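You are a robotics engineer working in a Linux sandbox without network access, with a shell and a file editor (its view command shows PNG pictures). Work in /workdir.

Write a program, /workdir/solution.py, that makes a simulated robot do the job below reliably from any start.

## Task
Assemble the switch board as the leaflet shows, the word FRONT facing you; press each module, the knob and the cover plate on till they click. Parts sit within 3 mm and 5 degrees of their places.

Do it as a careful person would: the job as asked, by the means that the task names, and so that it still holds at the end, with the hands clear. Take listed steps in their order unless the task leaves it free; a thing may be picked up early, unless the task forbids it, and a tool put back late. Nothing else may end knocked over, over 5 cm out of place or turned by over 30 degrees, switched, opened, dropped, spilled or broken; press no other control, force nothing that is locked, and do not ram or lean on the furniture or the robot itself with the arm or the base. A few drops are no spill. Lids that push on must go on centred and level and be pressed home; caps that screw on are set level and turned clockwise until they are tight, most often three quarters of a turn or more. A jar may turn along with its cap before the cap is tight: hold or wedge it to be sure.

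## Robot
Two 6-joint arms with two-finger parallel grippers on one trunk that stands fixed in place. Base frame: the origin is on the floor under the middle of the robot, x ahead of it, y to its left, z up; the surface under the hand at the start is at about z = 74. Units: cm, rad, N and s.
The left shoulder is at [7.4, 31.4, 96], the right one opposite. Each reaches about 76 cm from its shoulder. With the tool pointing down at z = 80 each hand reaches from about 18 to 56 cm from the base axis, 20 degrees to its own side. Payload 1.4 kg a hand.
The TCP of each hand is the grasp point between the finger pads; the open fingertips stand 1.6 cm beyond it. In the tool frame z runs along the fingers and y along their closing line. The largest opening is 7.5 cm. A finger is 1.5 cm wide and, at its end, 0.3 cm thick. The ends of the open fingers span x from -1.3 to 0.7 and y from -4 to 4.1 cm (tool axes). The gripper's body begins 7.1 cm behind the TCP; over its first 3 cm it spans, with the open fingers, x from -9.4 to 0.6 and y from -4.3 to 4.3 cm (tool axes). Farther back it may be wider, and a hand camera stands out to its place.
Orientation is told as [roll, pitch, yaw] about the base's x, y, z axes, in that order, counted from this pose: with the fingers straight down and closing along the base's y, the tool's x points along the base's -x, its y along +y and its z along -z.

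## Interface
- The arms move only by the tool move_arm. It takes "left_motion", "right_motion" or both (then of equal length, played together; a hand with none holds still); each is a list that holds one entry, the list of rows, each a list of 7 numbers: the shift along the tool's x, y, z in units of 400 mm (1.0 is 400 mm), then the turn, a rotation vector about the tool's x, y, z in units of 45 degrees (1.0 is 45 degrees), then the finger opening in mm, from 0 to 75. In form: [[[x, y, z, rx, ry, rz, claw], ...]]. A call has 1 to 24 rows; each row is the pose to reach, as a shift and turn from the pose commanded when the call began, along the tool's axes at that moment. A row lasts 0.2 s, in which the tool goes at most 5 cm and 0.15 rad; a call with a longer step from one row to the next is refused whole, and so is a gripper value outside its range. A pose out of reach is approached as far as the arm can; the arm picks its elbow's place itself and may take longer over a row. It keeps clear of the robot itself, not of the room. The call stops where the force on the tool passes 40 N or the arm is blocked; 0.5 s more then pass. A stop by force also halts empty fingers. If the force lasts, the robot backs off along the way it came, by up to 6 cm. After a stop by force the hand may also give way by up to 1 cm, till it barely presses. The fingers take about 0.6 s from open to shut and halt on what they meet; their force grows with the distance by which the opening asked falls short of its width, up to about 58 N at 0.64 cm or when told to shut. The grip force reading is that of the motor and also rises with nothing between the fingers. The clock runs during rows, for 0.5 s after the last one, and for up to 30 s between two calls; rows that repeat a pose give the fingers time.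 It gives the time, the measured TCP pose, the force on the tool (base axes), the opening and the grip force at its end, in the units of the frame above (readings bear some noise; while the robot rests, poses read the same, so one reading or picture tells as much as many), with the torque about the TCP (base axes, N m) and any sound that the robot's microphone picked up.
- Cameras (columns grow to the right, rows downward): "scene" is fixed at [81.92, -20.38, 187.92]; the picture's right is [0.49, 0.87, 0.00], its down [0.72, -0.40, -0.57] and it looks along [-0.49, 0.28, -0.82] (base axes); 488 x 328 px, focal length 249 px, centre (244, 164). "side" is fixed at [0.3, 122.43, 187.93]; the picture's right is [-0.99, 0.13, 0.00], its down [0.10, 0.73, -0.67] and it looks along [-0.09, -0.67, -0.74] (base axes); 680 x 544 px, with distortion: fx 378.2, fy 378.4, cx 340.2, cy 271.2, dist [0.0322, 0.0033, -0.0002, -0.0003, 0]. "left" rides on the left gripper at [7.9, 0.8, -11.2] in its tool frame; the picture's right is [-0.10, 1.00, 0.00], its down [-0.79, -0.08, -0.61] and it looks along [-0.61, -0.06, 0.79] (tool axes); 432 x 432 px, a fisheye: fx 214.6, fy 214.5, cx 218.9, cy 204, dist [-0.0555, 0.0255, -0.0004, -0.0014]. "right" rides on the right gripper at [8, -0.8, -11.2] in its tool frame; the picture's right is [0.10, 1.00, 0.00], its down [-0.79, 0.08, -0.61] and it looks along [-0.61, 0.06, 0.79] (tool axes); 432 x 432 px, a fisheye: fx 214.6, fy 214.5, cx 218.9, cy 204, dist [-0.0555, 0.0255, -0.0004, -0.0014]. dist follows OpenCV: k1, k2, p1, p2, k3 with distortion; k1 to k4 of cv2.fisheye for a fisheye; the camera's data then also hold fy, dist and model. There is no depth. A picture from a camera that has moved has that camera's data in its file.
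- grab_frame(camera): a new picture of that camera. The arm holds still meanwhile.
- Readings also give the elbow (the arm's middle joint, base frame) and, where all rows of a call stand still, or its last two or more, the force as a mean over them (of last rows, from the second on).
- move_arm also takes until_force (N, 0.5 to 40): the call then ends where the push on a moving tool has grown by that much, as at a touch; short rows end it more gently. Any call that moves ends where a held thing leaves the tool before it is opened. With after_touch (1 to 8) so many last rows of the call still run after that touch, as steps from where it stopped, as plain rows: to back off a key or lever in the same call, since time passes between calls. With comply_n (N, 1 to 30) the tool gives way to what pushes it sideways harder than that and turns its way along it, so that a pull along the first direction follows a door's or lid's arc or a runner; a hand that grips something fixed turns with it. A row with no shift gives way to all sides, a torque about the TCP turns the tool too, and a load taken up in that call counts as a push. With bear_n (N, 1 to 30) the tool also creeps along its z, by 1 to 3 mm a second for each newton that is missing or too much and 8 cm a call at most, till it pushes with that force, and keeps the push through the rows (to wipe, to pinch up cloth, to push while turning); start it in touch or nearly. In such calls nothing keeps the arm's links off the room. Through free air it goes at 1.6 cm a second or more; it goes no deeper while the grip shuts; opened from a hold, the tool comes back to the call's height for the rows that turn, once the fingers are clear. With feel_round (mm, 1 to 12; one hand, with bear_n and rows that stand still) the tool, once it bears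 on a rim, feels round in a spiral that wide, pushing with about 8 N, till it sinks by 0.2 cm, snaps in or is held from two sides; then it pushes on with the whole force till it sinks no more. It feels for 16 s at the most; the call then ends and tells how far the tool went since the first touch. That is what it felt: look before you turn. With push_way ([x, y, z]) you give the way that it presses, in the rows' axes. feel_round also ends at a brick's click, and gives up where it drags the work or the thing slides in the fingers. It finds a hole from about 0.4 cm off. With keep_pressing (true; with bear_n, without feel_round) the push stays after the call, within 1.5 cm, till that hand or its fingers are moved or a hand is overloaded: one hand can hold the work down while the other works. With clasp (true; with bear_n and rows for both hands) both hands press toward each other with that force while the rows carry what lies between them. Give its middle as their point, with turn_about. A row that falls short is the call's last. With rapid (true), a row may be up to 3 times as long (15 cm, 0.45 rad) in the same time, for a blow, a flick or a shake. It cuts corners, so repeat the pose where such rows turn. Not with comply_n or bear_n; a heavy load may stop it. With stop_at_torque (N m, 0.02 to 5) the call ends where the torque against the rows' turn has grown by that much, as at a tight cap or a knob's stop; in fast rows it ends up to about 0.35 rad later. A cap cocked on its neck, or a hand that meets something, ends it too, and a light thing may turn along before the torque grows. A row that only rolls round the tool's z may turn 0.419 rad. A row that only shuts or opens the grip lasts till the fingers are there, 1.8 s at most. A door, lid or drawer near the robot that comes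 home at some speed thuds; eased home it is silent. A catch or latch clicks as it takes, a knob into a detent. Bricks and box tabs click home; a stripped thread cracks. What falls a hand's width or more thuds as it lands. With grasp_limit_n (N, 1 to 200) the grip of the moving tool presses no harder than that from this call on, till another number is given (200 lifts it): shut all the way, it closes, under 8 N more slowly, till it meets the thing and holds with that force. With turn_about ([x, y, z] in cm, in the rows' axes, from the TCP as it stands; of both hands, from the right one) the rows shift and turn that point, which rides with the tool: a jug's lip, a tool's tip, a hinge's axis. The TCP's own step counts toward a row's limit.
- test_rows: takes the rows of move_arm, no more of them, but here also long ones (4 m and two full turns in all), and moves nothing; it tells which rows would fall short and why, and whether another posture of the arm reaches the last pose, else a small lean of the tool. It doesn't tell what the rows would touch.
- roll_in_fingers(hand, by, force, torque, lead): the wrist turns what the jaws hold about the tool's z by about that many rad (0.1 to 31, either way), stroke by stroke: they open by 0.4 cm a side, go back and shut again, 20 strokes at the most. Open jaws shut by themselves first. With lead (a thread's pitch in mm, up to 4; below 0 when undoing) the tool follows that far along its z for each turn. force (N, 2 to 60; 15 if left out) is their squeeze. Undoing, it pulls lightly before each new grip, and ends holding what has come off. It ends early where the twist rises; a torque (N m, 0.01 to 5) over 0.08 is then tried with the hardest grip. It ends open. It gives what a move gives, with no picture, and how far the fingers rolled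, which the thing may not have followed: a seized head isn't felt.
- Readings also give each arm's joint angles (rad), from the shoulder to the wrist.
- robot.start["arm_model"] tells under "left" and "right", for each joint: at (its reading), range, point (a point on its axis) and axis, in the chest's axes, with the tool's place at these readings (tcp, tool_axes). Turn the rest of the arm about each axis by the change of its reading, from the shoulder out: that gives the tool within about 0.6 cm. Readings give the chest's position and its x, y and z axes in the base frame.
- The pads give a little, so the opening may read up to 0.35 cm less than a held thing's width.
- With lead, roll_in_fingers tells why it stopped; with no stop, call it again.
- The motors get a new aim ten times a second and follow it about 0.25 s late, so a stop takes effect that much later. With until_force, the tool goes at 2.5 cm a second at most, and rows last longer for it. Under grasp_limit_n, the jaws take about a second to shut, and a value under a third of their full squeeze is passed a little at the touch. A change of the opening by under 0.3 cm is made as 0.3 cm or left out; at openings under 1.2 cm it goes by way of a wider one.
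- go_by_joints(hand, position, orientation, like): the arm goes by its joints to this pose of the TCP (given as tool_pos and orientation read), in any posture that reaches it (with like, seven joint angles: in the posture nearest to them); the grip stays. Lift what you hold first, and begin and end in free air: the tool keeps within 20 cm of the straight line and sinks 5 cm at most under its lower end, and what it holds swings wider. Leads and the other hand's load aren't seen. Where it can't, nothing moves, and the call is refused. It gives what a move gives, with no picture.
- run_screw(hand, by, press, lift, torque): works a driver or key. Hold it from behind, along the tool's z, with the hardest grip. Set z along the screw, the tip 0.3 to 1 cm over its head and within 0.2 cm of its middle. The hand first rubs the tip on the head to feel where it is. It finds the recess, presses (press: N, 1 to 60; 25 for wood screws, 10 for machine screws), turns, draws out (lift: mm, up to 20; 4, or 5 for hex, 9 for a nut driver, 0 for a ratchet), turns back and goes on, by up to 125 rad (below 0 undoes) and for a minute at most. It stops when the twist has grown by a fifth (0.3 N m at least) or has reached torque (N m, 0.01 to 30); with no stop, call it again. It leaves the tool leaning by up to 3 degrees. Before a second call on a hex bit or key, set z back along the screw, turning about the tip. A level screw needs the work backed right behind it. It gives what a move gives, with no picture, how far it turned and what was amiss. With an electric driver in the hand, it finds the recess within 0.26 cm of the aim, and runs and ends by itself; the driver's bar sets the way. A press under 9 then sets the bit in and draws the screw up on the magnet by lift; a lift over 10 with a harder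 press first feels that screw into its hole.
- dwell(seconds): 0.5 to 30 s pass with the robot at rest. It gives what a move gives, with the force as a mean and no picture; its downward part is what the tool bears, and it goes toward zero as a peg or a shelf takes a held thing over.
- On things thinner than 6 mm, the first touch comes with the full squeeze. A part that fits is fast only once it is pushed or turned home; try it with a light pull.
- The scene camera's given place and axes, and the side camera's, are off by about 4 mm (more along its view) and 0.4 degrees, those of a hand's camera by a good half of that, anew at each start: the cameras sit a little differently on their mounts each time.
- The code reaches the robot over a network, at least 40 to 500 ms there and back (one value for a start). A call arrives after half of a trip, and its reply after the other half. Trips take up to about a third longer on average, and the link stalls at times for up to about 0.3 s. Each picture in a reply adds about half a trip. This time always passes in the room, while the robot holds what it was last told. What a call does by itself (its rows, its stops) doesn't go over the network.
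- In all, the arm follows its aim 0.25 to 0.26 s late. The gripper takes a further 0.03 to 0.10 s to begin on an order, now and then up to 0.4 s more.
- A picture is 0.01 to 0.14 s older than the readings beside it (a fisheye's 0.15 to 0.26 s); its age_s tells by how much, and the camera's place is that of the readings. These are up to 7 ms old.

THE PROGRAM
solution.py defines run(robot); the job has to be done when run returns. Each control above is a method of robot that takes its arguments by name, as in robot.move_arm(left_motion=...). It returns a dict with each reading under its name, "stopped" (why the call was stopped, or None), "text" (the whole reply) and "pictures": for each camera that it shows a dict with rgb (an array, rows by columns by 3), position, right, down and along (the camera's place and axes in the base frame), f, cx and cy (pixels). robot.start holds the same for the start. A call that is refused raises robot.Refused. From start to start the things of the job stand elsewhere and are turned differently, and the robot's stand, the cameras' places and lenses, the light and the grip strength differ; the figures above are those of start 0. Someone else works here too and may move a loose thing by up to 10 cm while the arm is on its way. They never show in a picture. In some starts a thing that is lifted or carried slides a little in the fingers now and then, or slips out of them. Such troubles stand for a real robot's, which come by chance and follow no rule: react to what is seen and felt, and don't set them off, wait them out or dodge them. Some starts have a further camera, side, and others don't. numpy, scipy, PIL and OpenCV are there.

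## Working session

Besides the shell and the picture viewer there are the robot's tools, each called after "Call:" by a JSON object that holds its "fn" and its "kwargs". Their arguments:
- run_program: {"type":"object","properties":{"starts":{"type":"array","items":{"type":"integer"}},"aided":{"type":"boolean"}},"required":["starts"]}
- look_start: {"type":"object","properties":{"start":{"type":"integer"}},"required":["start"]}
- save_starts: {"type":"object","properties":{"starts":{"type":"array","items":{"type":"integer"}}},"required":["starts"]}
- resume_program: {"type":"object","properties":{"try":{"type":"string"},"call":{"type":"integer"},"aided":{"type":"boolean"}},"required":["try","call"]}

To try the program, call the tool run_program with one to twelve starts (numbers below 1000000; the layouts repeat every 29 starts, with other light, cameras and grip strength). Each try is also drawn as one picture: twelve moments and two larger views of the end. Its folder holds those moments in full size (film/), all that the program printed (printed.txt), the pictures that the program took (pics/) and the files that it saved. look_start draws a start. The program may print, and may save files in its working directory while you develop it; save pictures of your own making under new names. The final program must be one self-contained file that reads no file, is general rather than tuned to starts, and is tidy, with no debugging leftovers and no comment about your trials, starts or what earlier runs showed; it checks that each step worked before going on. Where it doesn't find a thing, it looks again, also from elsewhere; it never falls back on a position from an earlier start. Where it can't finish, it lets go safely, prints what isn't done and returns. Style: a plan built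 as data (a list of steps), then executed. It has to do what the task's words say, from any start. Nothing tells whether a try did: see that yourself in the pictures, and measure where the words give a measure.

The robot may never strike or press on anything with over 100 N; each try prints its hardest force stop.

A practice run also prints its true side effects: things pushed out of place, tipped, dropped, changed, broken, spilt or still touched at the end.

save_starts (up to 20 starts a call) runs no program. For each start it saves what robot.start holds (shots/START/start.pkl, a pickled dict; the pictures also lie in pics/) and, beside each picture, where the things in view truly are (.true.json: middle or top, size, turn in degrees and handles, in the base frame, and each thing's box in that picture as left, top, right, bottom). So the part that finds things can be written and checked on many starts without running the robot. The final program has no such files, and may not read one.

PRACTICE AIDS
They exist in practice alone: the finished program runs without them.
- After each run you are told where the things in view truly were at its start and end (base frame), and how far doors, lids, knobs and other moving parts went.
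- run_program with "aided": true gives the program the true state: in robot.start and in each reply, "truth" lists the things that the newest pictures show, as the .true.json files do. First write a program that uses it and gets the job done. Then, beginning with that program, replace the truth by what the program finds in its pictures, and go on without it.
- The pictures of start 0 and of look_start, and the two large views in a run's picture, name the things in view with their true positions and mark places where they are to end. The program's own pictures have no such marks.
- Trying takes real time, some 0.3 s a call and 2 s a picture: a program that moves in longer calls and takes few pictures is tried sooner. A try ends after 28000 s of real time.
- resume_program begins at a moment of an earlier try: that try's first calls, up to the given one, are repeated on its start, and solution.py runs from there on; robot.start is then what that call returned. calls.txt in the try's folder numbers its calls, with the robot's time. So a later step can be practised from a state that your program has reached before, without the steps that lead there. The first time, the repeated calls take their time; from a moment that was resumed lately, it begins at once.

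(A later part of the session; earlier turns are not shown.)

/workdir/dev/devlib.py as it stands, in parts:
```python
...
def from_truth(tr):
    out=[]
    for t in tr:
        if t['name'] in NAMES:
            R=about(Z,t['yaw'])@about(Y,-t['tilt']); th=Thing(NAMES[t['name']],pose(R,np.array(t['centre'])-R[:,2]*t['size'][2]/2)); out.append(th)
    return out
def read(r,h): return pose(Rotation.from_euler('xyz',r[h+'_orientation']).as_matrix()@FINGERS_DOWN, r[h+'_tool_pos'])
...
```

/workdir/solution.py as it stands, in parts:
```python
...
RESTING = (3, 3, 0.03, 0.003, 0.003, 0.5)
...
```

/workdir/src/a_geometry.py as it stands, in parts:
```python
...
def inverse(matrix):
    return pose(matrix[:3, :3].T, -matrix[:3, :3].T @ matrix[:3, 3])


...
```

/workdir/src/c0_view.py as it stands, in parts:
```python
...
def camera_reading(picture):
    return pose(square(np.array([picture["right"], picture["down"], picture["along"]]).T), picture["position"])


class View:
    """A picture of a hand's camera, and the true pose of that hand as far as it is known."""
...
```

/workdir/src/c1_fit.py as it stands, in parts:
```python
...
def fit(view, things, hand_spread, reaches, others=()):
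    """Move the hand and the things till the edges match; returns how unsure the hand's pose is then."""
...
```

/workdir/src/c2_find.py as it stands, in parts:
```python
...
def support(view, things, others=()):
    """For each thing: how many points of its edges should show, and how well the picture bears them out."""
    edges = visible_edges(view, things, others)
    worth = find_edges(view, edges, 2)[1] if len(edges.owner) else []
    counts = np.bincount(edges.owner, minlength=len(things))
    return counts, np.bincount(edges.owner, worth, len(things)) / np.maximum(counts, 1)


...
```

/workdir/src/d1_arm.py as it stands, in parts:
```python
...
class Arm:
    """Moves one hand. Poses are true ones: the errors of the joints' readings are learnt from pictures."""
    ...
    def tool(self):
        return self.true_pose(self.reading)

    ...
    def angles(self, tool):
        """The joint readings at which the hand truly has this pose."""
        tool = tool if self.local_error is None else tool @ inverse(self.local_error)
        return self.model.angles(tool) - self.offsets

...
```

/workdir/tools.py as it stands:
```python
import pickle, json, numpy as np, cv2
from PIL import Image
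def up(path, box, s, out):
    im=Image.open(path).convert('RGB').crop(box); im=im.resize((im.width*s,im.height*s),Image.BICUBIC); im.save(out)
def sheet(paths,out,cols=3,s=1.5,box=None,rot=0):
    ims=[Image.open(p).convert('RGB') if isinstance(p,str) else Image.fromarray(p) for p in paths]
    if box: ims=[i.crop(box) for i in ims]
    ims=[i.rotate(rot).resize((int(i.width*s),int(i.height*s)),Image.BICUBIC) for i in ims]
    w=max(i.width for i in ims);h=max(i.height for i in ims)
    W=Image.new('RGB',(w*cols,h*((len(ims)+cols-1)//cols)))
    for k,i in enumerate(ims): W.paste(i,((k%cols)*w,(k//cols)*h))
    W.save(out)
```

```bash
cd /workdir && cat src/d1_arm.py src/e_grasp.py src/f_bench.py
```

```text
class Trouble(Exception):
    """A step did not go as it should."""


WIDE_OPEN = 7.5
JOINT_STIFFNESS = np.array([80, 80, 80, 10, 10, 10])
JOINT_FRICTION = np.array([0.006, 0.012, -0.010, 0.009, -0.009, 0.009])
FADING = (1, 1, -0.85, -0.85, 0.65, 0.65, -0.45, -0.45, 0.25, 0)
POSTURE_ERROR = np.diag(np.square([0.25, 0.25, 0.25, 0.016, 0.016, 0.016]))


class Arm:
    """Moves one hand. Poses are true ones: the errors of the joints' readings are learnt from pictures."""

    def __init__(self, robot, side):
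        self.robot, self.side, self.reply = robot, side, robot.start
        self.model = Kinematics(robot.start, side)
        self.aim, self.opening = self.reading, WIDE_OPEN
        self.mount = inverse(self.reading) @ camera_reading(robot.start["pictures"][side])
        self.wood = wood_tone(robot.start["pictures"][side])
        self.offsets, self.offsets_spread = np.zeros(6), np.diag(np.square([0.006, 0.012, 0.018, 0.06, 0.03, 0.04]))
        self.local_error, self.clicks = None, 0

    @property
    def reading(self):
        rotation = Rotation.from_euler("xyz", self.reply[self.side + "_orientation"]).as_matrix()
        return pose(rotation @ FINGERS_DOWN, self.reply[self.side + "_tool_pos"])

    @property
    def gap(self):
        return self.reply[self.side + "_finger_gap"]

    @property
    def tool(self):
        return self.true_pose(self.reading)

    def true_pose(self, reading):
        tool = self.model.tool(self.model.angles(reading) + self.offsets)
        return tool if self.local_error is None else tool @ self.local_error

    def angles(self, tool):
        """The joint readings at which the hand truly has this pose."""
        tool = tool if self.local_error is None else tool @ inverse(self.local_error)
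        return self.model.angles(tool) - self.offsets

    def margin(self, tool):
        return self.model.margin(self.angles(tool))

    def view(self):
        picture = self.robot.grab_frame(camera=self.side)["pictures"][self.side]
        tool = self.true_pose(camera_reading(picture) @ inverse(self.mount))
        return View(picture, self.mount, tool, self.gap, self.wood)

    def locate(self, view, things, reaches, others=()):
        """Fit the things to a picture, and learn from it where the hand truly is."""
        expected = view.tool
        angles = self.angles(expected)
        motion = self.model.chain(angles + self.offsets)[1]
        shared = self.offsets_spread @ motion.T * (self.local_error is None)
        before = motion @ shared + POSTURE_ERROR
        after = fit(view, things, before, reaches, others)
        gain = shared @ np.linalg.inv(before)
        self.offsets = self.offsets + gain @ difference(view.tool, expected)
        self.offsets_spread = self.offsets_spread - gain @ (before - after) @ gain.T
        self.local_error = inverse(self.model.tool(angles + self.offsets)) @ view.tool

    def send(self, path, **options):
        """Play joint angles as rows, one every 0.2 s."""
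        for first in range(0, len(path), 24):
            places, rows = [self.model.tool(angles) for angles in path[first:first + 24]], []
            for place in places:
                step = inverse(self.aim) @ place
                rows.append([*step[:3, 3] / 40, *turn_vector(step[:3, :3]) / (math.pi / 4), 10 * self.opening])
            self.reply = self.robot.move_arm(**{self.side + "_motion": [np.array(rows).tolist()]}, **options)
            self.aim = self.reading if self.reply["stopped"] else places[-1]
            self.clicks += bool(re.search("heard:.*(snap|click)", self.reply["text"]))
            if self.reply["stopped"]:
                raise Trouble(f"the {self.side} arm stopped: {self.reply['stopped']}")

    def eased(self, waypoints, pace=1.0):
        """Rows that lead from the present aim through waypoints, starting and ending gently."""
        waypoints = np.array([self.model.angles(self.aim), *waypoints])
        places = [self.model.tool(angles) for angles in waypoints]
        rows = [max(*np.divide(apart(a, b), (4.2, 7.2)), np.abs(change).max() / 0.15, 1e-6) / pace
                for a, b, change in zip(places, places[1:], np.diff(waypoints, axis=0))]
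        progress = np.r_[0, np.cumsum(rows)]
        time = np.linspace(0, 1, math.ceil(1.5 * progress[-1]) + 2)[1:]
        wanted = progress[-1] * time ** 2 * (3 - 2 * time)
        return list(np.array([np.interp(wanted, progress, column) for column in waypoints.T]).T)

    def line(self, start, goal):
        """Joint angles along the straight way to a pose."""
        if self.margin(goal) < 0:
            raise Trouble(f"a pose is out of the {self.side} arm's reach")
        return [self.angles(blend(start, goal, share)) for share in (0.25, 0.5, 0.75, 1)]

    def move(self, *goals, pace=0.4, shake=0.0):
        """Go straight from pose to pose; a fading shake at the end frees the joints from their friction."""
        starts = (self.true_pose(self.aim), *goals)
        path = self.eased([angles for start, goal in zip(starts, goals) for angles in self.line(start, goal)], pace)
        ending = FADING if shake else (0, 0)
        self.send(path + [path[-1] + shake * share * JOINT_FRICTION for share in ending])

    def go_on(self, *goals, pace=0.3):
        """Go on from pose to pose, aiming off by as much as the joints trail at present."""
        trail = self.model.angles(self.aim) - self.model.angles(self.reading)
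        lines = [self.line(start, goal) for start, goal in zip((self.tool, *goals), goals)]
        path = self.eased(np.vstack(lines) + trail, pace)
        self.send(path + path[-1:] * 2)

    def set_fingers(self, opening):
        self.opening = min(opening, WIDE_OPEN)
        self.send([self.model.angles(self.aim)] * 4)

    def rise(self, height):
        """Go straight up, as far as the arm reaches."""
        goals = [shifted(self.tool, share * height * Z) for share in (1, 0.8, 0.6, 0.4, 0.2)]
        self.move(next((goal for goal in goals if self.margin(goal) > 0), goals[-1]))

    def ease_off(self):
        """Stay where the hand is, and press no more."""
        self.send(self.eased([self.model.angles(self.reading)], 0.5))

    def press(self, tool, forces):
        """Press straight down over a pose, harder and harder; tells whether something clicked."""
        clicks = self.clicks
        for force in forces:
            angles = self.angles(shifted(tool, (self.tool[2, 3] - tool[2, 3]) * Z))
            angles -= force * self.model.chain(angles)[1][2] / 100 / JOINT_STIFFNESS
            self.send(self.eased([angles], 0.3) + [angles])
            if self.clicks > clicks:
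                break
        self.move(shifted(tool, (self.tool[2, 3] - tool[2, 3]) * Z))
        return self.clicks > clicks

# ---------------------------------------------------------------- choosing grasps and ways

Hold = namedtuple("Hold", "tool width merit")
Move = namedtuple("Move", "merit arm hold opening target")
Margins = namedtuple("Margins", "floor things joints")
MARGINS = [Margins(0.3, 0.5, 0.2), Margins(0.25, 0.3, 0.14), Margins(0.08, 0.1, 0.08)]
HOVER = 5.0
PLAYS = (2.2, 1.4, 0.9)
WORK_AREA_END = 72.0
APPROACH_ANGLES = [sign * angle for angle in (0, 10, 20, 30, 40, 55, 65, 75, 85) for sign in (1, -1)][1:]


def hold_of(grip, sign, angle, depth, merit=0.0):
    """The tool's pose on a thing: closing along a grip's axis, the fingertips some depth past its point."""
    way = about(grip.axis, angle) @ (X if grip.axis[2] else -Z)
    axes = np.array([np.cross(sign * grip.axis, way), sign * grip.axis, way]).T
    return Hold(pose(axes, grip.point + axes @ (0.1, 0, depth - FINGERTIP)), grip.width, merit)


def all_holds(kind):
    return [hold_of(grip, sign, angle + half_turn, depth, depth - grip.depths[0])
            for grip in kind.grips for depth in grip.depths
            for sign in (1, -1) for angle in APPROACH_ANGLES for half_turn in (0, 180)]


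@functools.cache
def hand_points(gap):
    """Points on the fingers, the gripper's body and the camera, and the room that each one needs."""
    points = [(x, y, -7.1) for x in np.linspace(-9.6, 0.6, 5) for y in np.linspace(-4.3, 4.3, 5)]
    for side in (-1, 1):
        sections = finger_sections(gap, side)
        for lower, upper, spacing in zip(sections, sections[1:], (0.5, 0.75, 1, 1.6)):
            for section in np.linspace(lower, upper, round(1.6 / spacing), endpoint=False):
                count = 2 + int(np.ptp(section[:, 0]) / spacing)
                points += list(np.linspace(section[:2], section[2:], count).reshape(-1, 3))
    points = np.array([*points, (8.5, 0, -11.7), (4, 0, -11.7)])
    return points, 0.05 * (FINGERTIP - points[:, 2]) + 1.5 * (points[:, 0] > 8)


def room(tools, gap, things, load=None, floor=TABLE):
    """For each pose of the tool, how far the hand and its load keep from the table and the things."""
    points, needs = hand_points(round(gap, 1))
    if load is not None:
        points, needs = np.vstack([points, load]), np.r_[needs, np.full(len(load), 0.7)]
    tools = np.asarray(tools)
    points = points @ tools[:, :3, :3].transpose(0, 2, 1) + tools[:, None, :3, 3]
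    distance = np.minimum(points[..., 2] - floor, WORK_AREA_END - points[..., 0])
    for thing in things:
        local = apply(inverse(thing.pose), points)
        near = (np.abs(local - thing.shape.middle) < thing.shape.bounds[1] - thing.shape.middle + 3).all(-1)
        if near.any():
            distance[near] = np.minimum(distance[near], thing.shape.bulk.distance(local[near]))
    return (distance - needs).min(1)


class Router:
    """Finds a way for a thing, on which it is set down and taken anew as often as need be.

    The way ends with the thing at a goal pose or, where last holds are given, in one of them."""

    def __init__(self, kind, others, arms, margins, goal=None, last_holds=()):
        self.kind, self.others, self.arms, self.margins, self.goal = kind, others, arms, margins, goal
        self.holds, self.last_count = [*last_holds, *all_holds(kind)], len(last_holds)
        self.tools = np.array([hold.tool for hold in self.holds])

    def from_above(self, place):
        """Which holds close sideways and come from above."""
        up = place[2, :3] @ self.tools[:, :3, :3]
        return (np.abs(up[:, 1]) < 0.2) & (up[:, 0] > -0.87) & (up[:, 0] < 0.6) & (up[:, 2] < 0)

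    def rate(self, arm, place, numbers):
        """Merit and opening of those holds that the arm can take on the thing at a place."""
        by_width, rated = {}, {}
        for number in numbers:
            tool = place @ self.tools[number]
            margin = arm.margin(tool)
            margin = min(margin, arm.margin(shifted(tool, HOVER * Z))) if margin > self.margins.joints else margin
            if margin > self.margins.joints:
                by_width.setdefault(self.holds[number].width, []).append((number, tool, margin))
        trays = [thing for thing in self.others if not thing.kind.grips]
        loose = [Thing(self.kind, place), *(thing for thing in self.others if thing.kind.grips)]
        for width, group in by_width.items():
            for opening in (min(width + play, WIDE_OPEN) for play in PLAYS):
                tools = [tool for _, tool, _ in group]
                rooms = zip(room(tools, opening, trays), room(tools, opening, loose, floor=0)) if group else ()
                for (number, tool, margin), (below, beside) in zip(group, rooms):
                    merit = (self.holds[number].merit + 2 * min(below, 0.6) + 3 * min(beside, 0.9)
                             + 2 * min(margin, 0.45) - 1.5 * tool[2, 2])
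                    if below > self.margins.floor and beside > self.margins.things:
                        rated[number] = max((merit, opening), rated.get(number, ()))
        return rated

    def best_move(self, place, targets):
        """The best move to one of the targets, given as (pose, merit); with no targets, into a last hold."""
        for arm in self.arms if targets else self.arms[:1]:
            fitting = [self.from_above(target) for target, _ in targets] or [np.arange(len(self.holds)) < self.last_count]
            starts = self.rate(arm, place, np.flatnonzero(self.from_above(place) & np.any(fitting, axis=0)))
            best = sorted(starts, key=lambda number: -starts[number][0])[:40]
            moves = [] if targets else [Move(starts[n][0], arm, self.holds[n], starts[n][1], None) for n in best]
            for (target, worth), fits in zip(targets, fitting):
                moves += [Move(starts[n][0] + (merit + worth) / 2, arm, self.holds[n], starts[n][1], target)
                          for n, (merit, _) in self.rate(arm, target, [n for n in best if fits[n]]).items()]
            if moves:
                return max(moves, key=lambda move: move.merit)
        return None

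    def first_move(self, place, spot):
        """The first move of the shortest way by a spot on the table, or None."""
        targets, rests = [] if self.goal is None else [(self.goal, 0)], list(self.kind.rests)
        while not (move := self.best_move(place, targets)) and spot:
            stations = [(number, resting(self.kind, about(Z, yaw) @ rest, spot, TABLE))
                        for number, rest in enumerate(rests) for yaw in range(0, 360, 30)]
            onward = [(number, station, self.best_move(station, targets)) for number, station in stations
                      if keeps_clear(Thing(self.kind, station), self.others)]
            targets = [(station, move.merit) for _, station, move in onward if move]
            rests = [rest for number, rest in enumerate(rests) if not any(n == number and m for n, _, m in onward)]
            if not targets:
                return None
        return move


def keeps_clear(thing, others):
    points = apply(thing.pose, thing.shape.points[::3])
    return all(other.shape.distance(apply(inverse(other.pose), points)).min() > 0.5 for other in others
               if reach2d(other.middle, thing.middle) < other.shape.radius + thing.shape.radius + 1)


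def travel(arm, goal, things, load=None, pace=0.9):
    """Go to a pose through free air, in an arch that is high enough."""
    arm.local_error = None
    if arm.margin(goal) < 0:
        raise Trouble(f"a pose is out of the {arm.side} arm's reach")
    start, shares = arm.true_pose(arm.aim), np.linspace(0, 1, 17)[1:]
    by_joints = [arm.angles(start) + share * (arm.angles(goal) - arm.angles(start)) for share in shares]
    turns = [arm.model.tool(angles + arm.offsets)[:3, :3] for angles in by_joints]
    wanted, ways = min(1.0, 0.8 * room([start, goal], arm.opening, things, load).min()), []
    for arch in (0, 1.5, 3, 5, 8, 12):
        way = []
        for share, rotation, plain in zip(shares, turns, by_joints):
            lift = arch * min(1, 5 * share, 5 * (1 - share))
            angles = arm.angles(pose(rotation, (1 - share) * start[:3, 3] + share * goal[:3, 3] + lift * Z))
            way.append(angles if arm.model.margin(angles) > 0 else plain)
        clear = room([arm.model.tool(angles + arm.offsets) for angles in way], arm.opening, things, load).min()
        ways.append((clear, way))
        if clear >= wanted:
            break
    path = arm.eased(max(ways, key=lambda entry: entry[0])[1], pace)
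    arm.send(path + [path[-1]] * 2)

# ---------------------------------------------------------------- handling things

WIDE_FIT, CLOSE_FIT = (14, 10, 6, 4, 3, 2.5), (6, 4, 3, 2.5)


def last_holds(kind, depth):
    """The holds from straight above in which a thing can be fitted."""
    hold = hold_of(kind.grips[0], 1, 0, depth)
    return [hold._replace(tool=pose(about(Z, 360 * n / kind.symmetry)) @ hold.tool) for n in range(kind.symmetry)]


class Bench:
    """The two arms and what is known of the things on the table."""

    def __init__(self, robot):
        self.left, self.right = Arm(robot, "left"), Arm(robot, "right")
        self.things, self.held, self.in_hand, self.busy = [], None, None, None

    def others(self, thing):
        return [other for other in self.things if other is not thing]

    def known(self, kind):
        return [thing for thing in self.things if thing.kind is kind]

    def look(self, arm, trust_grip=False):
        view = arm.view()
        if self.held:
            self.held.pose = view.tool @ self.in_hand
        trusted = [self.held] if trust_grip else []
        arm.locate(view, [thing for thing in self.things if thing not in trusted],
                   WIDE_FIT if arm.local_error is None else CLOSE_FIT, trusted)
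        if trust_grip:
            self.held.pose = view.tool @ self.in_hand
        elif self.held:
            self.in_hand = inverse(view.tool) @ self.held.pose
        return view

    def travel(self, arm, tool):
        if self.busy is not arm:
            self.park(self.right if arm is self.left else self.left)
            self.busy = arm
        load = apply(self.in_hand, self.held.shape.points[::7]) if self.held else None
        travel(arm, tool, self.others(self.held), load)

    def park(self, arm):
        side = 1 if arm is self.left else -1
        travel(arm, pose(about(Z, 20 * side) @ FINGERS_DOWN, (28, 44 * side, 96)), self.things)

    def spots(self, kind):
        """Places on the table where a thing may be set down to be taken anew."""
        x = self.known(MODULE_TRAY)[0].middle[0] - 21.5
        return [(x, -28), (x, -34)] if kind is COVER else [(x - 1, y) for y in (30, 37, 23, 44)]

    def plan(self, things, arms, **ending):
        """The thing that is easiest to take, and its first move."""
        for margins in MARGINS:
            routers = [(thing, Router(thing.kind, self.others(thing), arms, margins, **ending)) for thing in things]
            for spot in (None, *self.spots(things[0].kind)):
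                moves = [(thing, router.first_move(thing.pose, spot)) for thing, router in routers]
                if any(move for _, move in moves):
                    return max((entry for entry in moves if entry[1]), key=lambda entry: entry[1].merit)
        raise Trouble(f"no way to take the {things[0].kind.name}")

    def take(self, kind, arms, **ending):
        """Move a thing on, grasp by grasp, till it rests at the goal or is held in one of the last holds."""
        for _ in range(8):
            thing, move = self.plan(self.find(kind), arms, **ending)
            if self.pick(thing, move):
                if move.target is None:
                    return thing
                self.put(move.arm, move.target, move.opening)
                if move.target is ending.get("goal"):
                    return thing
        raise Trouble(f"could not get hold of the {kind.name}")

    def pick(self, thing, move):
        """Grasp a thing and lift it; tells whether that worked."""
        arm, planned = move.arm, thing.pose
        arm.opening = move.opening
        self.travel(arm, shifted(planned @ move.hold.tool, HOVER * Z))
        self.look(arm)
        if thing not in self.things or np.greater(apart(thing.pose, planned), (1.0, 12)).any():
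            return False
        arm.move(shifted(thing.pose @ move.hold.tool, 3.2 * Z))
        self.look(arm)
        arm.go_on(thing.pose @ move.hold.tool)
        self.look(arm)
        log('grasp err',six(inverse(thing.pose @ move.hold.tool)@arm.tool))
        if apart(arm.tool, thing.pose @ move.hold.tool)[0] > 0.25:
            arm.move(thing.pose @ move.hold.tool, shake=0.8)
            self.look(arm)
        self.in_hand = inverse(arm.tool) @ thing.pose
        arm.set_fingers(0)
        if abs(arm.gap + 0.08 - move.hold.width) > 0.25:
            arm.set_fingers(move.opening)
            arm.rise(HOVER)
            return False
        self.held, thing.slack = thing, IN_HAND
        arm.rise(HOVER)
        self.look(arm)
        return True

    def release(self, arm, opening):
        self.held.pose = arm.tool @ self.in_hand
        arm.ease_off()
        arm.set_fingers(opening)
        self.held.slack, self.held = ANYHOW, None

    def put(self, arm, place, opening):
        thing = self.held
        self.travel(arm, shifted(place, 3.5 * Z) @ inverse(self.in_hand))
        self.look(arm)
        arm.move(shifted(place, -0.35 * Z) @ inverse(self.in_hand), pace=0.3)
        self.release(arm, opening)
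        thing.slack, thing.pose = RESTING, shifted(place, (thing.pose - place)[:3, 3] * (1, 1, 0))
        arm.rise(HOVER)
        self.look(arm)
```

```bash
cd /workdir && for f in load devlib spy aid e9 e10 show label sup col1 col2 plantest; do echo "#### $f"; cat dev/$f.py; done; ls runs; ls runs/015_start33
```

```text
#### load
import glob
for f in sorted(glob.glob('/workdir/src/*.py'))+['/workdir/dev/devlib.py']: exec(compile(open(f).read(),f,'exec'))
import sys; sys.path.insert(0,'/workdir')
from tools import sheet
KINDS={k.name:k for k in NAMES.values()}
def looks(run):
    import os
    f=open((glob.glob(f'/workdir/runs/{run}*')[0] if not os.path.isdir(run) else run)+'/looks.pkl','rb'); out=[]
    while 1:
        try: out.append(pickle.load(f))
        except Exception: return out
def things_of(state):
    out=[]
    for n,p,s,so in state:
        t=Thing(KINDS[n],p.copy(),[x for x in (RESTING,IN_HAND,ANYHOW,s) if x==s][0]); out.append(t)
        if so: t.shape=Shape([Solid(*x) for x in so],.3)
    return out
def six(M): return np.r_[M[:3,3],np.degrees(turn_vector(M[:3,:3]))]
#### devlib
import pickle,sys,time,json,glob
np.set_printoptions(suppress=True,precision=2,linewidth=200)
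NAMES={'switch board frame':FRAME,'white switch module':WHITE_SWITCH,'black blank module':BLANK,'fan regulator module':REGULATOR,'green pilot light module':PILOT_LIGHT,'red switch module':RED_SWITCH,'three-pin outlet module':OUTLET,'round fan knob':KNOB,'brown cover plate':COVER,'module tray':MODULE_TRAY,'cover tray':COVER_TRAY}
def from_truth(tr):
    out=[]
    for t in tr:
        if t['name'] in NAMES:
            R=about(Z,t['yaw'])@about(Y,-t['tilt']); th=Thing(NAMES[t['name']],pose(R,np.array(t['centre'])-R[:,2]*t['size'][2]/2)); out.append(th)
    return out
def read(r,h): return pose(Rotation.from_euler('xyz',r[h+'_orientation']).as_matrix()@FINGERS_DOWN, r[h+'_tool_pos'])
def draw(v,things,s=3,box=(0,0,432,280),mask=True):
    im=cv2.resize(v.rgb,None,fx=s,fy=s,interpolation=cv2.INTER_CUBIC)
    if mask: cv2.drawContours(im,cv2.findContours(cv2.resize(v.free.astype(np.uint8),None,fx=s,fy=s),cv2.RETR_LIST,cv2.CHAIN_APPROX_NONE)[0],-1,(0,255,255),1)
    if things:
        for p in visible_edges(v,things).pixels: cv2.circle(im,tuple(np.rint((p+.5)*s-.5).astype(int)),1 if s>2 else 0,(255,0,255),-1)
    return im[int(box[1]*s):int(box[3]*s),int(box[0]*s):int(box[2]*s)]
def all_truth(i):
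    allt={}
    for f in glob.glob(f'/workdir/shots/{i%29}/pics/*.true.json'):
        d=json.load(open(f)); d=d if isinstance(d,list) else d.get('things',d)
        for t in d: allt[(t['name'],tuple(t['centre']))]=t
    return list(allt.values())
#### spy
class Spy:
    def __init__(s,robot): s.r=robot; s.start=robot.start; s.Refused=robot.Refused; s.truth=None; s.pics=[]; SPY.append(s)
    def __getattr__(s,n):
        f=getattr(s.r,n)
        def g(**k):
            r=f(**k)
            if r.get('truth') and n=='grab_frame': s.truth=r['truth']
            if n=='grab_frame': s.pics.append(r['pictures'][k['camera']])
            if n=='move_arm' and (extra(r) or r['stopped'] or VERBOSE): log('   %.0f'%r['clock'],r['stopped'],extra(r),r[('left' if 'left_motion' in k else 'right')+'_ft_force'])
            return r
        return g
LOGF=open('log.txt','w')
def log(*a): print(*a,file=LOGF,flush=True)
def extra(r): return [l for l in r['text'].split('\n') if not l.startswith(('left_','right_','chest','clock','truth','left joints','right joints'))]
def tru(R,t):
    c=[x for x in from_truth(R.truth or []) if x.kind is t.kind]
    return min(c,key=lambda x:np.linalg.norm(x.middle-t.middle)) if c else None
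def six(M): return np.r_[M[:3,3],np.degrees(turn_vector(M[:3,:3]))]
SPY=[]; VERBOSE=[]; REC=open('looks.pkl','wb'); TAG=['']
_locate=Arm.locate
def _state(things): return [(t.kind.name,t.pose.copy(),t.slack,None if t.shape is t.kind.shape else [tuple(x) for x in t.shape.solids]) for t in things]
def locate(self,view,things,reaches,others=()):
    rec=dict(side=self.side,pic=SPY[0].pics[-1],mount=self.mount,wood=self.wood,tool=view.tool.copy(),gap=self.gap,before=_state(things),reaches=reaches,others=_state(others),truth=SPY[0].truth,reading=self.reading,offsets=self.offsets.copy(),spread=self.offsets_spread.copy(),first=self.local_error is None,tag=TAG[0],clock=self.reply['clock'])
    out=_locate(self,view,things,reaches,others); rec.update(tool2=view.tool.copy(),after=_state(things)); pickle.dump(rec,REC); REC.flush(); return out
Arm.locate=locate
#### aid
def setup(robot):
    R=Spy(robot); B=Bench(R); L=B.left
    B.things=from_truth(all_truth(START)) if 0 else from_truth(robot.start['truth'])
    _look=B.look
    def look(arm):
        v=arm.view(); T=from_truth(R.truth or [])
        for t in T:
            c=[x for x in B.things if x.kind is t.kind]
            if not c: continue
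            if min(np.linalg.norm(x.middle-t.middle) for x in c)>1.5:
                c=[x for x in c if x is not B.held and all(np.linalg.norm(x.middle-y.middle)>1.5 for y in T if y.kind is x.kind)]
                if c and not (B.held and B.held.kind is t.kind): x=min(c,key=lambda x:np.linalg.norm(x.middle-t.middle)); log('sync',x.kind.name,x.middle,t.middle); x.pose=t.pose
        return _look(arm)
    B.look=look
    return R,B
def calib(B,L,s=1):
    for az,tilt,p in((-40,25,(42,4,90)),(0,30,(48,22,88)),(-70,0,(40,10,88))):
        B.travel(L,pose(about(Z,az*s)@about(Y,-tilt)@FINGERS_DOWN,np.array(p)*(1,s,1))); v=L.view()
        fit(v,[Thing(t.kind,t.pose,(.05,.05,.03,.003,.003,.01)) for t in from_truth(SPY[0].truth)],np.diag([1,1,1,.08,.08,.08])**2,(24,20,16,12,8,5,3))
        L.offsets=L.model.angles(v.tool)-(L.model.angles(L.reading)); L.offsets*=[0,0,0,1,1,1]
        B.look(L); log('offsets',np.degrees(L.offsets))
def take(B,t,arms,spots,**kw):
    for k in range(4):
        mv=B.plan(t,arms,spots,**kw); was=t.middle; a=mv.arm; a.opening=min(mv.opening,WIDE_OPEN)
        B.travel(a,shifted(t.pose@mv.hold.tool,HOVER*Z)); B.look(a)
        if reach2d(was,t.middle)<1.2: break
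    B.pick(t,mv); log('gap',a.gap); return mv
#### e9
def on_board(board,x,y,z): return board.pose@pose(None,(x,y,FRAME_TOP+z))
def fetch(B,kind,arm,arms,depth):
    holds=last_holds(kind,depth); t=B.take(kind,arms,last_holds=holds)
    nearest=min(holds,key=lambda h:apart(h.tool,inverse(B.in_hand))[1])
    B.in_hand=B.in_hand@nearest.tool@inverse(holds[0].tool); return t
def rep(B,arm,tag,t,place):
    R=SPY[0]; fr=B.known(FRAME)[0]; a=tru(R,t); f=tru(R,fr)
    log(tag,t.kind.name,six(inverse(place)@t.pose),'err',(t.pose-fr.pose-a.pose+f.pose)[:3,3] if a and f else None,'true h',a.pose[2,3]-78 if a else None,arm.reply[arm.side+'_ft_force'])
def add(B,board,t,x,y,z):
    B.things.remove(t); o=np.array([x,y,FRAME_TOP+z])
    board.shape=Shape([s for s in board.shape.solids if not(s.paint==SHADE and s.low[0]<x<s.high[0] and s.low[1]<y<s.high[1])]+[s._replace(low=tuple(o+s.low),high=tuple(o+s.high)) for s in t.kind.shape.solids if s.high[2]+z>0.1],.35)
def module(B,kind,col,row):
    L=B.left; m=fetch(B,kind,L,[L,B.right],.8); fr=B.known(FRAME)[0]; slot=lambda z=0:on_board(fr,col*PITCH,row,z)
    sy=-np.sign(row); c=np.array(kind.shape.solids[0].high)*(1,sy,0)
    def at(s,x,y,z):
        r=about(Y,(12 if c[0]<1 else 7)*s)@about(X,-sy*6*s)
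        return slot()@pose(r,c+(.075+x,sy*(.06+y),z)-r@c)@inverse(B.in_hand)
    B.travel(L,at(1,-.2,-.3,2.2)); B.look(L)
    for k in range(5):
        L.move(at(1,-.2,-.3,.9)); B.look(L,True); rep(B,L,'pre',m,at(1,-.2,-.3,.9)@B.in_hand); L.go_on(at(1,-.2,-.3,.25)); B.look(L,True); rep(B,L,'aim',m,at(1,-.2,-.3,.25)@B.in_hand)
        L.go_on(at(1,-.2,-.3,-.4),at(1,.3,.3,-.6),at(0,.3,.3,-.9),at(0,-.075,-.06,-1.3),pace=.12); B.look(L,True); rep(B,L,'in',m,slot())
        if (inverse(slot())@m.pose)[2,3]<-.35: break
        L.rise(2); B.look(L)
    B.release(L,5.7); L.rise(2.6); L.set_fingers(1.6); top=slot(HEAD_TOP-BODY+FINGERTIP)@pose(FINGERS_DOWN)
    L.move(shifted(top,1.2*Z),shake=.5); VERBOSE.append(1); ok=L.press(top,(10,17,22,26,30,33)); VERBOSE.clear(); log('click',ok,six(inverse(top)@L.tool))
    L.rise(4); m.pose=slot(-BODY); B.look(L); rep(B,L,'done',m,slot(-BODY)); add(B,fr,m,col*PITCH,row,-BODY)
def knob(B):
    L=B.left; m=fetch(B,KNOB,L,[L,B.right],.3); fr=B.known(FRAME)[0]; slot=lambda z=0,E=(0,0):on_board(fr,2*PITCH+E[0],BACK_ROW+E[1],4.3-BODY+z)
    B.travel(L,slot(2)@inverse(B.in_hand)); B.look(L)
    for E in((0,0),(.15,0),(0,.15),(-.25,0),(0,-.25),(0,0)):
        for i in range(2): L.move(slot(.4,E)@inverse(B.in_hand),shake=.8); B.look(L,True)
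        rep(B,L,f'aim {E}',m,slot())
        L.move(slot(-.8,E)@inverse(B.in_hand),pace=.1,shake=.6); B.look(L,True); rep(B,L,'in',m,slot())
        if E!=(0,0) or not TAG[0]: L.rise(1.5); TAG[0]='k'
    B.release(L,4.2); L.rise(2.6); L.set_fingers(1.); top=slot(-1.05+KNOB_TOP+FINGERTIP)@pose(FINGERS_DOWN)
    L.move(shifted(top,1.2*Z),shake=.5); VERBOSE.append(1); ok=L.press(top,(10,17,22,26,30,33)); VERBOSE.clear(); log('click',ok,six(inverse(top)@L.tool))
    L.rise(4); m.pose=slot(-1.05); B.look(L); rep(B,L,'done',m,slot(-1.05)); add(B,fr,m,2*PITCH,BACK_ROW,HEAD_TOP-BODY)
def cover(B):
    A=B.right; calib(B,A,-1); m=fetch(B,COVER,A,[A],.1); fr=B.known(FRAME)[0]; slot=lambda z=0:on_board(fr,0,0,z)@pose(about(Z,180))
    B.travel(A,slot(4.5)@inverse(B.in_hand)); B.look(A); rep(B,A,'over',m,slot())
    for z in (3.2,1.8,1.8): A.move(slot(z)@inverse(B.in_hand),shake=.8); B.look(A); rep(B,A,'aim',m,slot())
    A.move(slot(.3)@inverse(B.in_hand),pace=.1,shake=.6); B.look(A); rep(B,A,'in',m,slot())
    B.release(A,3.4); A.rise(2); B.look(A); rep(B,A,'free',m,slot()); A.set_fingers(1.); top=slot(COVER_TOP+FINGERTIP)@pose(FINGERS_DOWN)
    A.move(shifted(top,1.2*Z),shake=.5); VERBOSE.append(1); ok=A.press(top,(10,17,22,26,30,33)); VERBOSE.clear(); log('click',ok,six(inverse(top)@A.tool))
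    A.rise(4); B.look(A); rep(B,A,'done',m,slot())
def run(robot):
    R=Spy(robot); B=Bench(R); L=B.left; B.things=from_truth(robot.start['truth'])
    _look=B.look
    def look(arm,*a):
        arm.view(); fr=B.known(FRAME)[0]; T=[t for t in from_truth(R.truth or []) if t.kind is FRAME or t.middle[2]<77.2 or reach2d(t.middle,fr.middle)>11]
        for t in T:
            c=B.known(t.kind)
            if B.held and B.held.kind is t.kind and t.middle[2]>77: continue
            if all(np.linalg.norm(x.middle-t.middle)>1.8 for x in c):
                c=[x for x in c if x is not B.held and all(np.linalg.norm(x.middle-y.middle)>1.8 for y in T if y.kind is x.kind)]
                if c: x=min(c,key=lambda x:np.linalg.norm(x.middle-t.middle)); log('sync',x.kind.name,x.middle,t.middle); x.pose=t.pose
                elif not B.known(t.kind): B.things.append(t)
        return _look(arm,*a)
    B.look=look; B.find=B.known
    _pick=B.pick
    def pick(t,mv):
        ok=_pick(t,mv); log('pick %.0f'%mv.arm.reply['clock'],t.kind.name,mv.arm.side,ok,mv.arm.gap,'inh',six(B.in_hand@mv.hold.tool) if ok else '', 'last' if mv.target is None else mv.target[:2,3]); return ok
    B.pick=pick
    calib(B,L)
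    B.take(FRAME,[L],goal=pose(about(Z,-90),(31.2,3,74)))
    W=WHITE_SWITCH
    for (col,row,_),k in list(zip(SLOTS,(W,W,BLANK,W,REGULATOR,PILOT_LIGHT,RED_SWITCH,OUTLET,W,BLANK)))[3:8]: module(B,k,col,row)
    knob(B); cover(B); B.park(B.right)
#### e10
def lookout(x,y,yaw,tilt,z=101):
    r=about(Z,yaw)@about(Y,-tilt)@FINGERS_DOWN
    return pose(r,np.array([x,y,z])-r@(7.9,0,-11.2))
LOOKS=dict(left=[(34,22,0,22),(34,6,-35,20),(24,8,-45,0),(24,32,0,0),(36,42,-15,20)],right=[(35,-28,0,20),(28,-10,40,15)])
def run(robot):
    B=Bench(robot); D=[]; th=from_truth(robot.start['truth']); B.things=th; rng=np.random.default_rng(int(robot.start['left_tool_pos'][0]*100))
    def snap(A,tag):
        r=robot.grab_frame(camera=A.side); D.append(dict(side=A.side,tag=tag,pic=r['pictures'][A.side],truth=r['truth'],mount=A.mount,gap=A.gap))
    for A in (B.left,B.right):
        for l in LOOKS[A.side]: B.travel(A,lookout(*l)); snap(A,'lookout')
        if A is B.left:
            for t in [t for t in th if t.kind in(BLANK,KNOB,OUTLET,RED_SWITCH,PILOT_LIGHT)]+[t for t in th if t.kind is WHITE_SWITCH][:2]:
                for k in range(40):
                    T=pose(about(Z,rng.uniform(-130,60))@about(Y,-rng.uniform(-25,30))@FINGERS_DOWN,t.middle+(0,0,6.8))
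                    if A.margin(T)>.15: B.travel(A,T); snap(A,'hover '+t.kind.name); break
    pickle.dump(dict(start={k:v for k,v in robot.start.items()},views=D),open('data.pkl','wb'))
#### show
exec(open('dev/load.py').read())
Ls=looks(sys.argv[1]); ims=[]
for i in map(int,sys.argv[2].split(',')):
    l=Ls[i]; v=View(l['pic'],l['mount'],l['tool2'],l['gap'],l['wood']); im=draw(v,things_of(l['after']),2.5,(60,0,372,260),False).copy()
    cv2.putText(im,f"{i} t={l['clock']:.0f}",(5,20),0,.7,(255,255,0),2); ims.append(im)
sheet(ims,'v/a.png',2,1)
#### label
exec(open('dev/load.py').read())
import os
class R: pass
OUT=[]; ims=[]
for f in sorted(glob.glob('runs/015_*/data.pkl')):
    d=pickle.load(open(f,'rb')); r=R(); r.start=d['start']; st=int(f.split('start')[1].split('/')[0]); A={s:Arm(r,s) for s in('left','right')}
    T={}
    for t in sum([v['truth'] for v in d['views']],[]): T[(t['name'],tuple(t['centre']))]=t
    T=list(T.values())
    for rnd in range(2):
      offs={'left':[],'right':[]}
      for v in d['views']:
        a=A[v['side']]; rd=camera_reading(v['pic'])@inverse(a.mount); w=View(v['pic'],a.mount,a.true_pose(rd),v['gap']); th=from_truth(T)
        for t in th: t.slack=(.04,.04,.03,.003,.003,.008)
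        fit(w,th,np.diag([.5,.5,.5,.06,.06,.06] if not rnd else [.3,.3,.3,.02,.02,.02])**2,(24,20,16,12,8,5,3) if not rnd else (10,8,6,4,3,2.5))
        offs[v['side']].append(a.model.angles(w.tool)-a.model.angles(rd))
        if rnd:
            OUT.append(dict(v,st=st,tool=w.tool,reading=rd,things=[(t.kind.name,t.pose,RESTING,None) for t in th],startpic=d['start']['pictures'][v['side']]))
            if st==43 and len(ims)<9: ims.append(draw(w,th,1.25,(0,0,432,270),False))
      for s in offs: A[s].offsets=np.median(offs[s],0)*[0,0,0,1,1,1]
    print(st,np.degrees(np.median(offs['left'],0)),np.degrees(np.std(offs['left'],0)),np.degrees(np.median(offs['right'],0)))
pickle.dump(OUT,open('v/labelled.pkl','wb')); sheet(ims,'v/a.png',3,1)
#### sup
exec(open('dev/load.py').read())
V=pickle.load(open('v/labelled.pkl','rb')); out=[]
for d in V:
    v=View(d['pic'],d['mount'],d['tool'],d['gap'],wood_tone(d['startpic'])); th=things_of(d['things'])
    c,s=support(v,th); d['sup']=(c*s).sum()/c.sum(); out.append('%d:%.2f'%(d['st'],d['sup']))
print(' '.join(out))
#### col1
exec(open('dev/load.py').read())
def F(c): L=np.log(c+6); return np.stack([L[...,0]-L[...,1],L[...,2]-L[...,1],L.mean(-1)],-1)
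def ref(rgb): a=F(cv2.GaussianBlur(rgb.astype(np.float32),(0,0),.6)[:268]).reshape(-1,3); return np.median(a[(a[:,0]>.15)&(a[:,1]<-.1)],0)
V=pickle.load(open('v/labelled.pkl','rb')); rng=np.random.default_rng(0)
from PIL import Image
sp={'rgb':np.array(Image.open('runs/014_start30/pics/000_left.png').convert('RGB'))}
V+=[dict(l,tool=l['tool2'],things=l['after']+l.get('others',[]),startpic=sp,st=30) for l in looks('014')[4:114:4]]
X_={k:[] for k in range(8)}; dw=[]
px=np.stack(np.meshgrid(np.arange(432.),np.arange(270.)),-1)
for d in V:
    v=View(d['pic'],d['mount'],d['tool'],d['gap']); th=things_of(d['things']); dist,w,p,f=[c.reshape(270,432) for c in v.cast(th,v.rays(px.reshape(-1,2)))]
    g=v.on_level(px,74); p=np.minimum(p,WOOD); ok=(v.free[:270]>0)&(((w>=0)&(dist<38))|((w<0)&(g[...,0]>25)&(g[...,0]<66)&(abs(g[...,1])<50)))
    key=p.astype(np.uint8); ok&=cv2.erode(key,np.ones((5,5)))==cv2.dilate(key,np.ones((5,5)))
    r0=ref(d['startpic']['rgb']); x=F(v.image[:270])-r0; dw.append((d['st'],(ref(d['pic']['rgb'])-r0)[2]))
    for k in range(8):
        a=x[ok&(p==k)]
        if len(a): X_[k].append(a[rng.permutation(len(a))[:max(len(a)//(40 if k>5 else 6),min(len(a),40))]])
dw=np.array(dw); print([(int(s),dw[dw[:,0]==s,1].mean().round(2),dw[dw[:,0]==s,1].std().round(2)) for s in set(dw[:,0])])
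X_={k:np.vstack(x) for k,x in X_.items()}; pickle.dump(X_,open('v/col1.pkl','wb'))
import PIL.ImageDraw
ims=[]
for ax,rg in(((0,2),((-1.6,1.4),(-2.2,1.5))),((0,1),((-1.6,1.4),(-.6,.8)))):
  for k in range(8):
    H=np.histogram2d(X_[k][:,ax[1]],X_[k][:,ax[0]],(150,190),(rg[1],rg[0]))[0][::-1]; im=np.dstack([(255*np.log1p(H)/np.log1p(H.max())).astype(np.uint8)]*3).copy()
    cv2.line(im,(int(190*1.26/3),0),(int(190*1.26/3),150),(255,0,0)); cv2.putText(im,'WHITE RED GREEN DARK CREAM SHADE TEAL WOOD'.split()[k],(2,12),0,.45,(255,255,0)); ims.append(im)
sheet(ims,'v/a.png',8,1)
#### col2
import pickle,numpy as np
np.set_printoptions(suppress=True,precision=2,linewidth=200)
X=pickle.load(open('v/col1.pkl','rb')); N='WHITE RED GREEN DARK CREAM SHADE TEAL WOOD'.split()
I=[(0,-.33,.32,.8),(0,-.33,.32,.1),(1,.75,.2,-.3),(1,.3,.3,-.8),(2,-1.1,-.15,0),(2,-.7,.1,.3),(2,-.9,0,-.8),(3,-.37,.37,-.3),(3,-.4,.38,-1.2),(4,-.29,.23,.7),(4,-.27,.2,.1),(5,-.26,.17,-.2),(5,-.2,.15,-.7),(6,-.75,.42,-.35),(6,-.55,.38,.1),(6,-.65,.42,-1),(7,0,0,-.05),(7,-.1,.13,.2),(7,-.22,.26,.6),(7,-.02,.05,-.7)]
K=np.array([i[0] for i in I]); M=np.array([i[1:] for i in I],float); S=np.tile([.07,.05,.3],(len(I),1)); S[(K==1)|(K==2)]=[.2,.12,.35]; W=np.array([1/(K==k).sum() for k in K])
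def dens(x): return W*np.exp(-.5*(((x[:,None]-M)/S)**2).sum(2))/S.prod(1)/15.75
rng=np.random.default_rng(0); X={k:x[rng.permutation(len(x))[:30000]] for k,x in X.items()}
for it in range(40):
    for k in range(8):
        D=dens(X[k]); own=K==k; cont=np.where(own,1,np.where(K>=6,.12 if k<6 else .01,.012)); R=D*cont; R=(R/(R.sum(1,keepdims=True)+.004))[:,own]
        n=R.sum(0); W[own]=n/n.sum(); m=R.T@X[k]/n[:,None]; M[own]=m; S[own]=np.sqrt(R.T@X[k]**2/n[:,None]-m**2+np.array([.018,.018,.08])**2)
for k in range(8):
    D=dens(X[k]); P=np.stack([D[:,K==j].sum(1) for j in range(8)],1); print(N[k],np.bincount(P.argmax(1),minlength=8)/len(P))
for k in range(8): print(f'    {N[k]}: ['+', '.join('(%.2f, %.2f, %.2f, %.2f, %.2f, %.2f, %.2f)'%(W[i],*M[i],*S[i]) for i in np.flatnonzero(K==k))+'],')
#### plantest
exec(open('dev/load.py').read())
class R: pass
def tiltof(M): return round(math.degrees(math.asin(M[2,0])))
tot={}
for st in range(29):
    r=R(); r.start=pickle.load(open(f'shots/{st}/start.pkl','rb')); L,Rt=Arm(r,'left'),Arm(r,'right')
    th=from_truth(all_truth(st)); fr=[t for t in th if t.kind is FRAME][0]; cov=[t for t in th if t.kind is COVER][0]
    reg=[t for t in th if t.kind is REGULATOR][0]; fx=31.2 if cov.pose[0,3]<55 else 35.9
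    goal=pose(about(Z,-90),(fx,3,74)); out=[]; t0=time.time()
    def route(t,arms,spot,**kw):
        place=t.pose; o=''
        for k in range(5):
            for m,tag in((AMPLE,''),(SCANT,'!')):
                mv=Router(t.kind,[x for x in th if x is not t],arms,m,**kw).first_move(place,spot)
                if mv: break
            if not mv: return o+'FAIL'
            o+=f'{mv.arm.side[0]}{tiltof(place@mv.hold.tool)}{tag}'
            if mv.target is None or mv.target is kw.get('goal'): return o
            place=mv.target
    out.append('F:'+route(fr,[L,Rt],(fx,3),goal=goal)); fr.pose=goal
    for t in th:
        if t.kind in(FRAME,MODULE_TRAY,COVER_TRAY) or (0 and t.kind not in(KNOB,COVER,OUTLET)): continue
        h0=hold_of(t.kind.grips[0],1,0,t.kind.grips[0].depths[0]); last=[h0._replace(tool=pose(about(Z,360*i/t.kind.symmetry))@h0.tool) for i in range(t.kind.symmetry)]
        out.append(t.kind.name[:2]+':'+(route(t,[Rt],(fx,-28),last_holds=last) if t.kind is COVER else route(t,[L,Rt],(fx-1,30),last_holds=last)))
    print(st,' '.join(out),'%.0fs'%(time.time()-t0),flush=True)
003_start2
004_start0
005_start0
005_start13
005_start3
006_start3
007_start17
008_start30
008_start31
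008_start32
009_start30
010_start30
011_start30
012_start30
013_start30
014_start30
015_start33
015_start36
015_start37
015_start38
015_start41
015_start43
015_start51
015_start57
calls.txt
data.pkl
film
film.png
pics
printed.txt
solution.py
```

```bash
cd /workdir && cat > dev/label.py <<'EOF'
exec(open('dev/load.py').read())
import os
class R: pass
OUT=[]; ims=[]
for f in sorted(glob.glob('runs/015_*/data.pkl')):
    d=pickle.load(open(f,'rb')); r=R(); r.start=d['start']; st=int(f.split('start')[1].split('/')[0]); A={s:Arm(r,s) for s in('left','right')}
    T={}
    for t in sum([v['truth'] for v in d['views']],[]): T[(t['name'],tuple(t['centre']))]=t
    T=list(T.values()); offs={'left':[],'right':[]}; sups=[]
    for v in d['views']:
        a=A[v['side']]; rd=camera_reading(v['pic'])@inverse(a.mount); w=View(v['pic'],a.mount,rd,v['gap'],a.wood); best=None
        hyp=[np.array([0,0,0,math.radians(p),0,0]) for p in (0,-3,3,-6,6,-9,9)]
        if offs[v['side']]: hyp=[np.median(offs[v['side']],0)]+hyp
        for h in hyp:
            w.tool=a.model.tool(a.model.angles(rd)+h); th=from_truth(T)
            for t in th: t.slack=(.04,.04,.03,.003,.003,.008)
            fit(w,th,np.diag([.4,.4,.4,.04,.04,.04])**2,(16,12,10,8,6,4,3,2.5))
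            c,s=support(w,th); sc=(c*s).sum()/c.sum()
            if not best or sc>best[0]: best=(sc,w.tool,th)
            if sc>.55: break
        sc,w.tool,th=best; sups.append(sc)
        if sc>.4: offs[v['side']].append(a.model.angles(w.tool)-a.model.angles(rd))
        OUT.append(dict(v,st=st,sup=sc,tool=w.tool,reading=rd,things=[(t.kind.name,t.pose,RESTING,None) for t in th],startpic=d['start']['pictures'][v['side']],wood=a.wood))
    print(st,np.array(sups))
    for s in offs: print('   ',s,np.degrees(np.median(offs[s],0)),np.degrees(np.std(offs[s],0)))
pickle.dump(OUT,open('v/labelled.pkl','wb'))
EOF
time python3 dev/label.py
```

```text
33 [0.59 0.65 0.59 0.48 0.58 0.65 0.64 0.62 0.67 0.64 0.66 0.63 0.53 0.44 0.62]
    left [-1.29  5.73 -8.41  8.47 -1.76  1.25] [1.   3.19 7.1  4.06 0.18 0.95]
    right [ 0.05 -1.84  2.2  -0.49  1.45  2.35] [0.04 0.77 0.99 0.76 0.21 0.11]
36 [0.66 0.68 0.67 0.58 0.66 0.67 0.56 0.69 0.64 0.59 0.69 0.63 0.43 0.54]
    left [-0.11 -3.5   4.71 -5.53 -0.99  1.42] [0.5  0.65 1.64 1.2  0.32 0.5 ]
    right [-0.38 -1.19  1.53 -1.24 -1.62 -0.8 ] [0.17 0.6  0.7  0.54 0.16 0.11]
37 [0.66 0.7  0.67 0.44 0.67 0.65 0.61 0.59 0.62 0.59 0.63 0.62 0.6  0.7 ]
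    left [ 0.    0.31 -0.53  0.56  0.46 -2.41] [0.32 0.6  0.92 0.53 0.32 0.34]
    right [-0.97  1.08 -0.94  1.58 -1.86 -2.41] [0.26 0.25 0.23 0.4  0.12 0.3 ]
38 [0.62 0.68 0.57 0.55 0.5  0.6  0.55 0.58 0.62 0.61 0.58 0.5  0.71]
    left [ 0.45  3.26 -5.22  4.7   1.32 -1.49] [0.59 1.2  2.56 1.37 0.58 0.59]
    right [ 0.54 -1.56  1.58 -0.66  0.59  1.37] [0.1  0.78 0.88 0.35 0.02 0.01]
41 [0.69 0.66 0.66 0.55 0.64 0.56 0.64 0.56 0.68 0.56 0.64 0.64 0.63 0.76]
    left [ 0.07  3.49 -5.19  5.14  0.11 -0.77] [0.73 1.54 3.37 2.05 0.28 0.75]
    right [-0.41  1.3  -1.71  2.51  0.65 -0.05] [0.27 0.08 0.17 0.03 0.14 0.28]
43 [0.62 0.74 0.67 0.67 0.65 0.72 0.63 0.59 0.7  0.6  0.75 0.6  0.64 0.59 0.79]
    left [-0.75  0.38 -0.82  1.18 -0.39  1.81] [0.27 0.74 1.4  0.9  0.52 0.3 ]
    right [-0.51  1.35 -2.06  2.84 -0.33  1.71] [0.14 0.51 0.48 0.41 0.28 0.14]
51 [0.6  0.62 0.62 0.49 0.62 0.66 0.57 0.52 0.58 0.56 0.52 0.62 0.65]
    left [-0.62  1.25 -2.43  3.16 -0.29  2.18] [0.34 0.61 1.08 0.54 0.12 0.31]
    right [-0.54 -1.57  1.85 -1.81 -1.41  1.6 ] [0.24 0.48 0.58 0.48 0.09 0.23]
57 [0.58 0.56 0.61 0.63 0.52 0.56 0.6  0.58 0.62 0.47 0.63 0.56 0.52 0.55 0.69]
    left [ 0.95  0.44 -0.68 -0.7   1.73 -0.84] [0.27 1.05 1.9  1.   0.35 0.29]
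    right [ 0.1  -2.31  2.59 -0.56  1.18  1.15] [0.1  0.29 0.12 0.02 0.   0.2 ]
real	0m32.990s
user	1m4.739s
sys	0m0.334s
```

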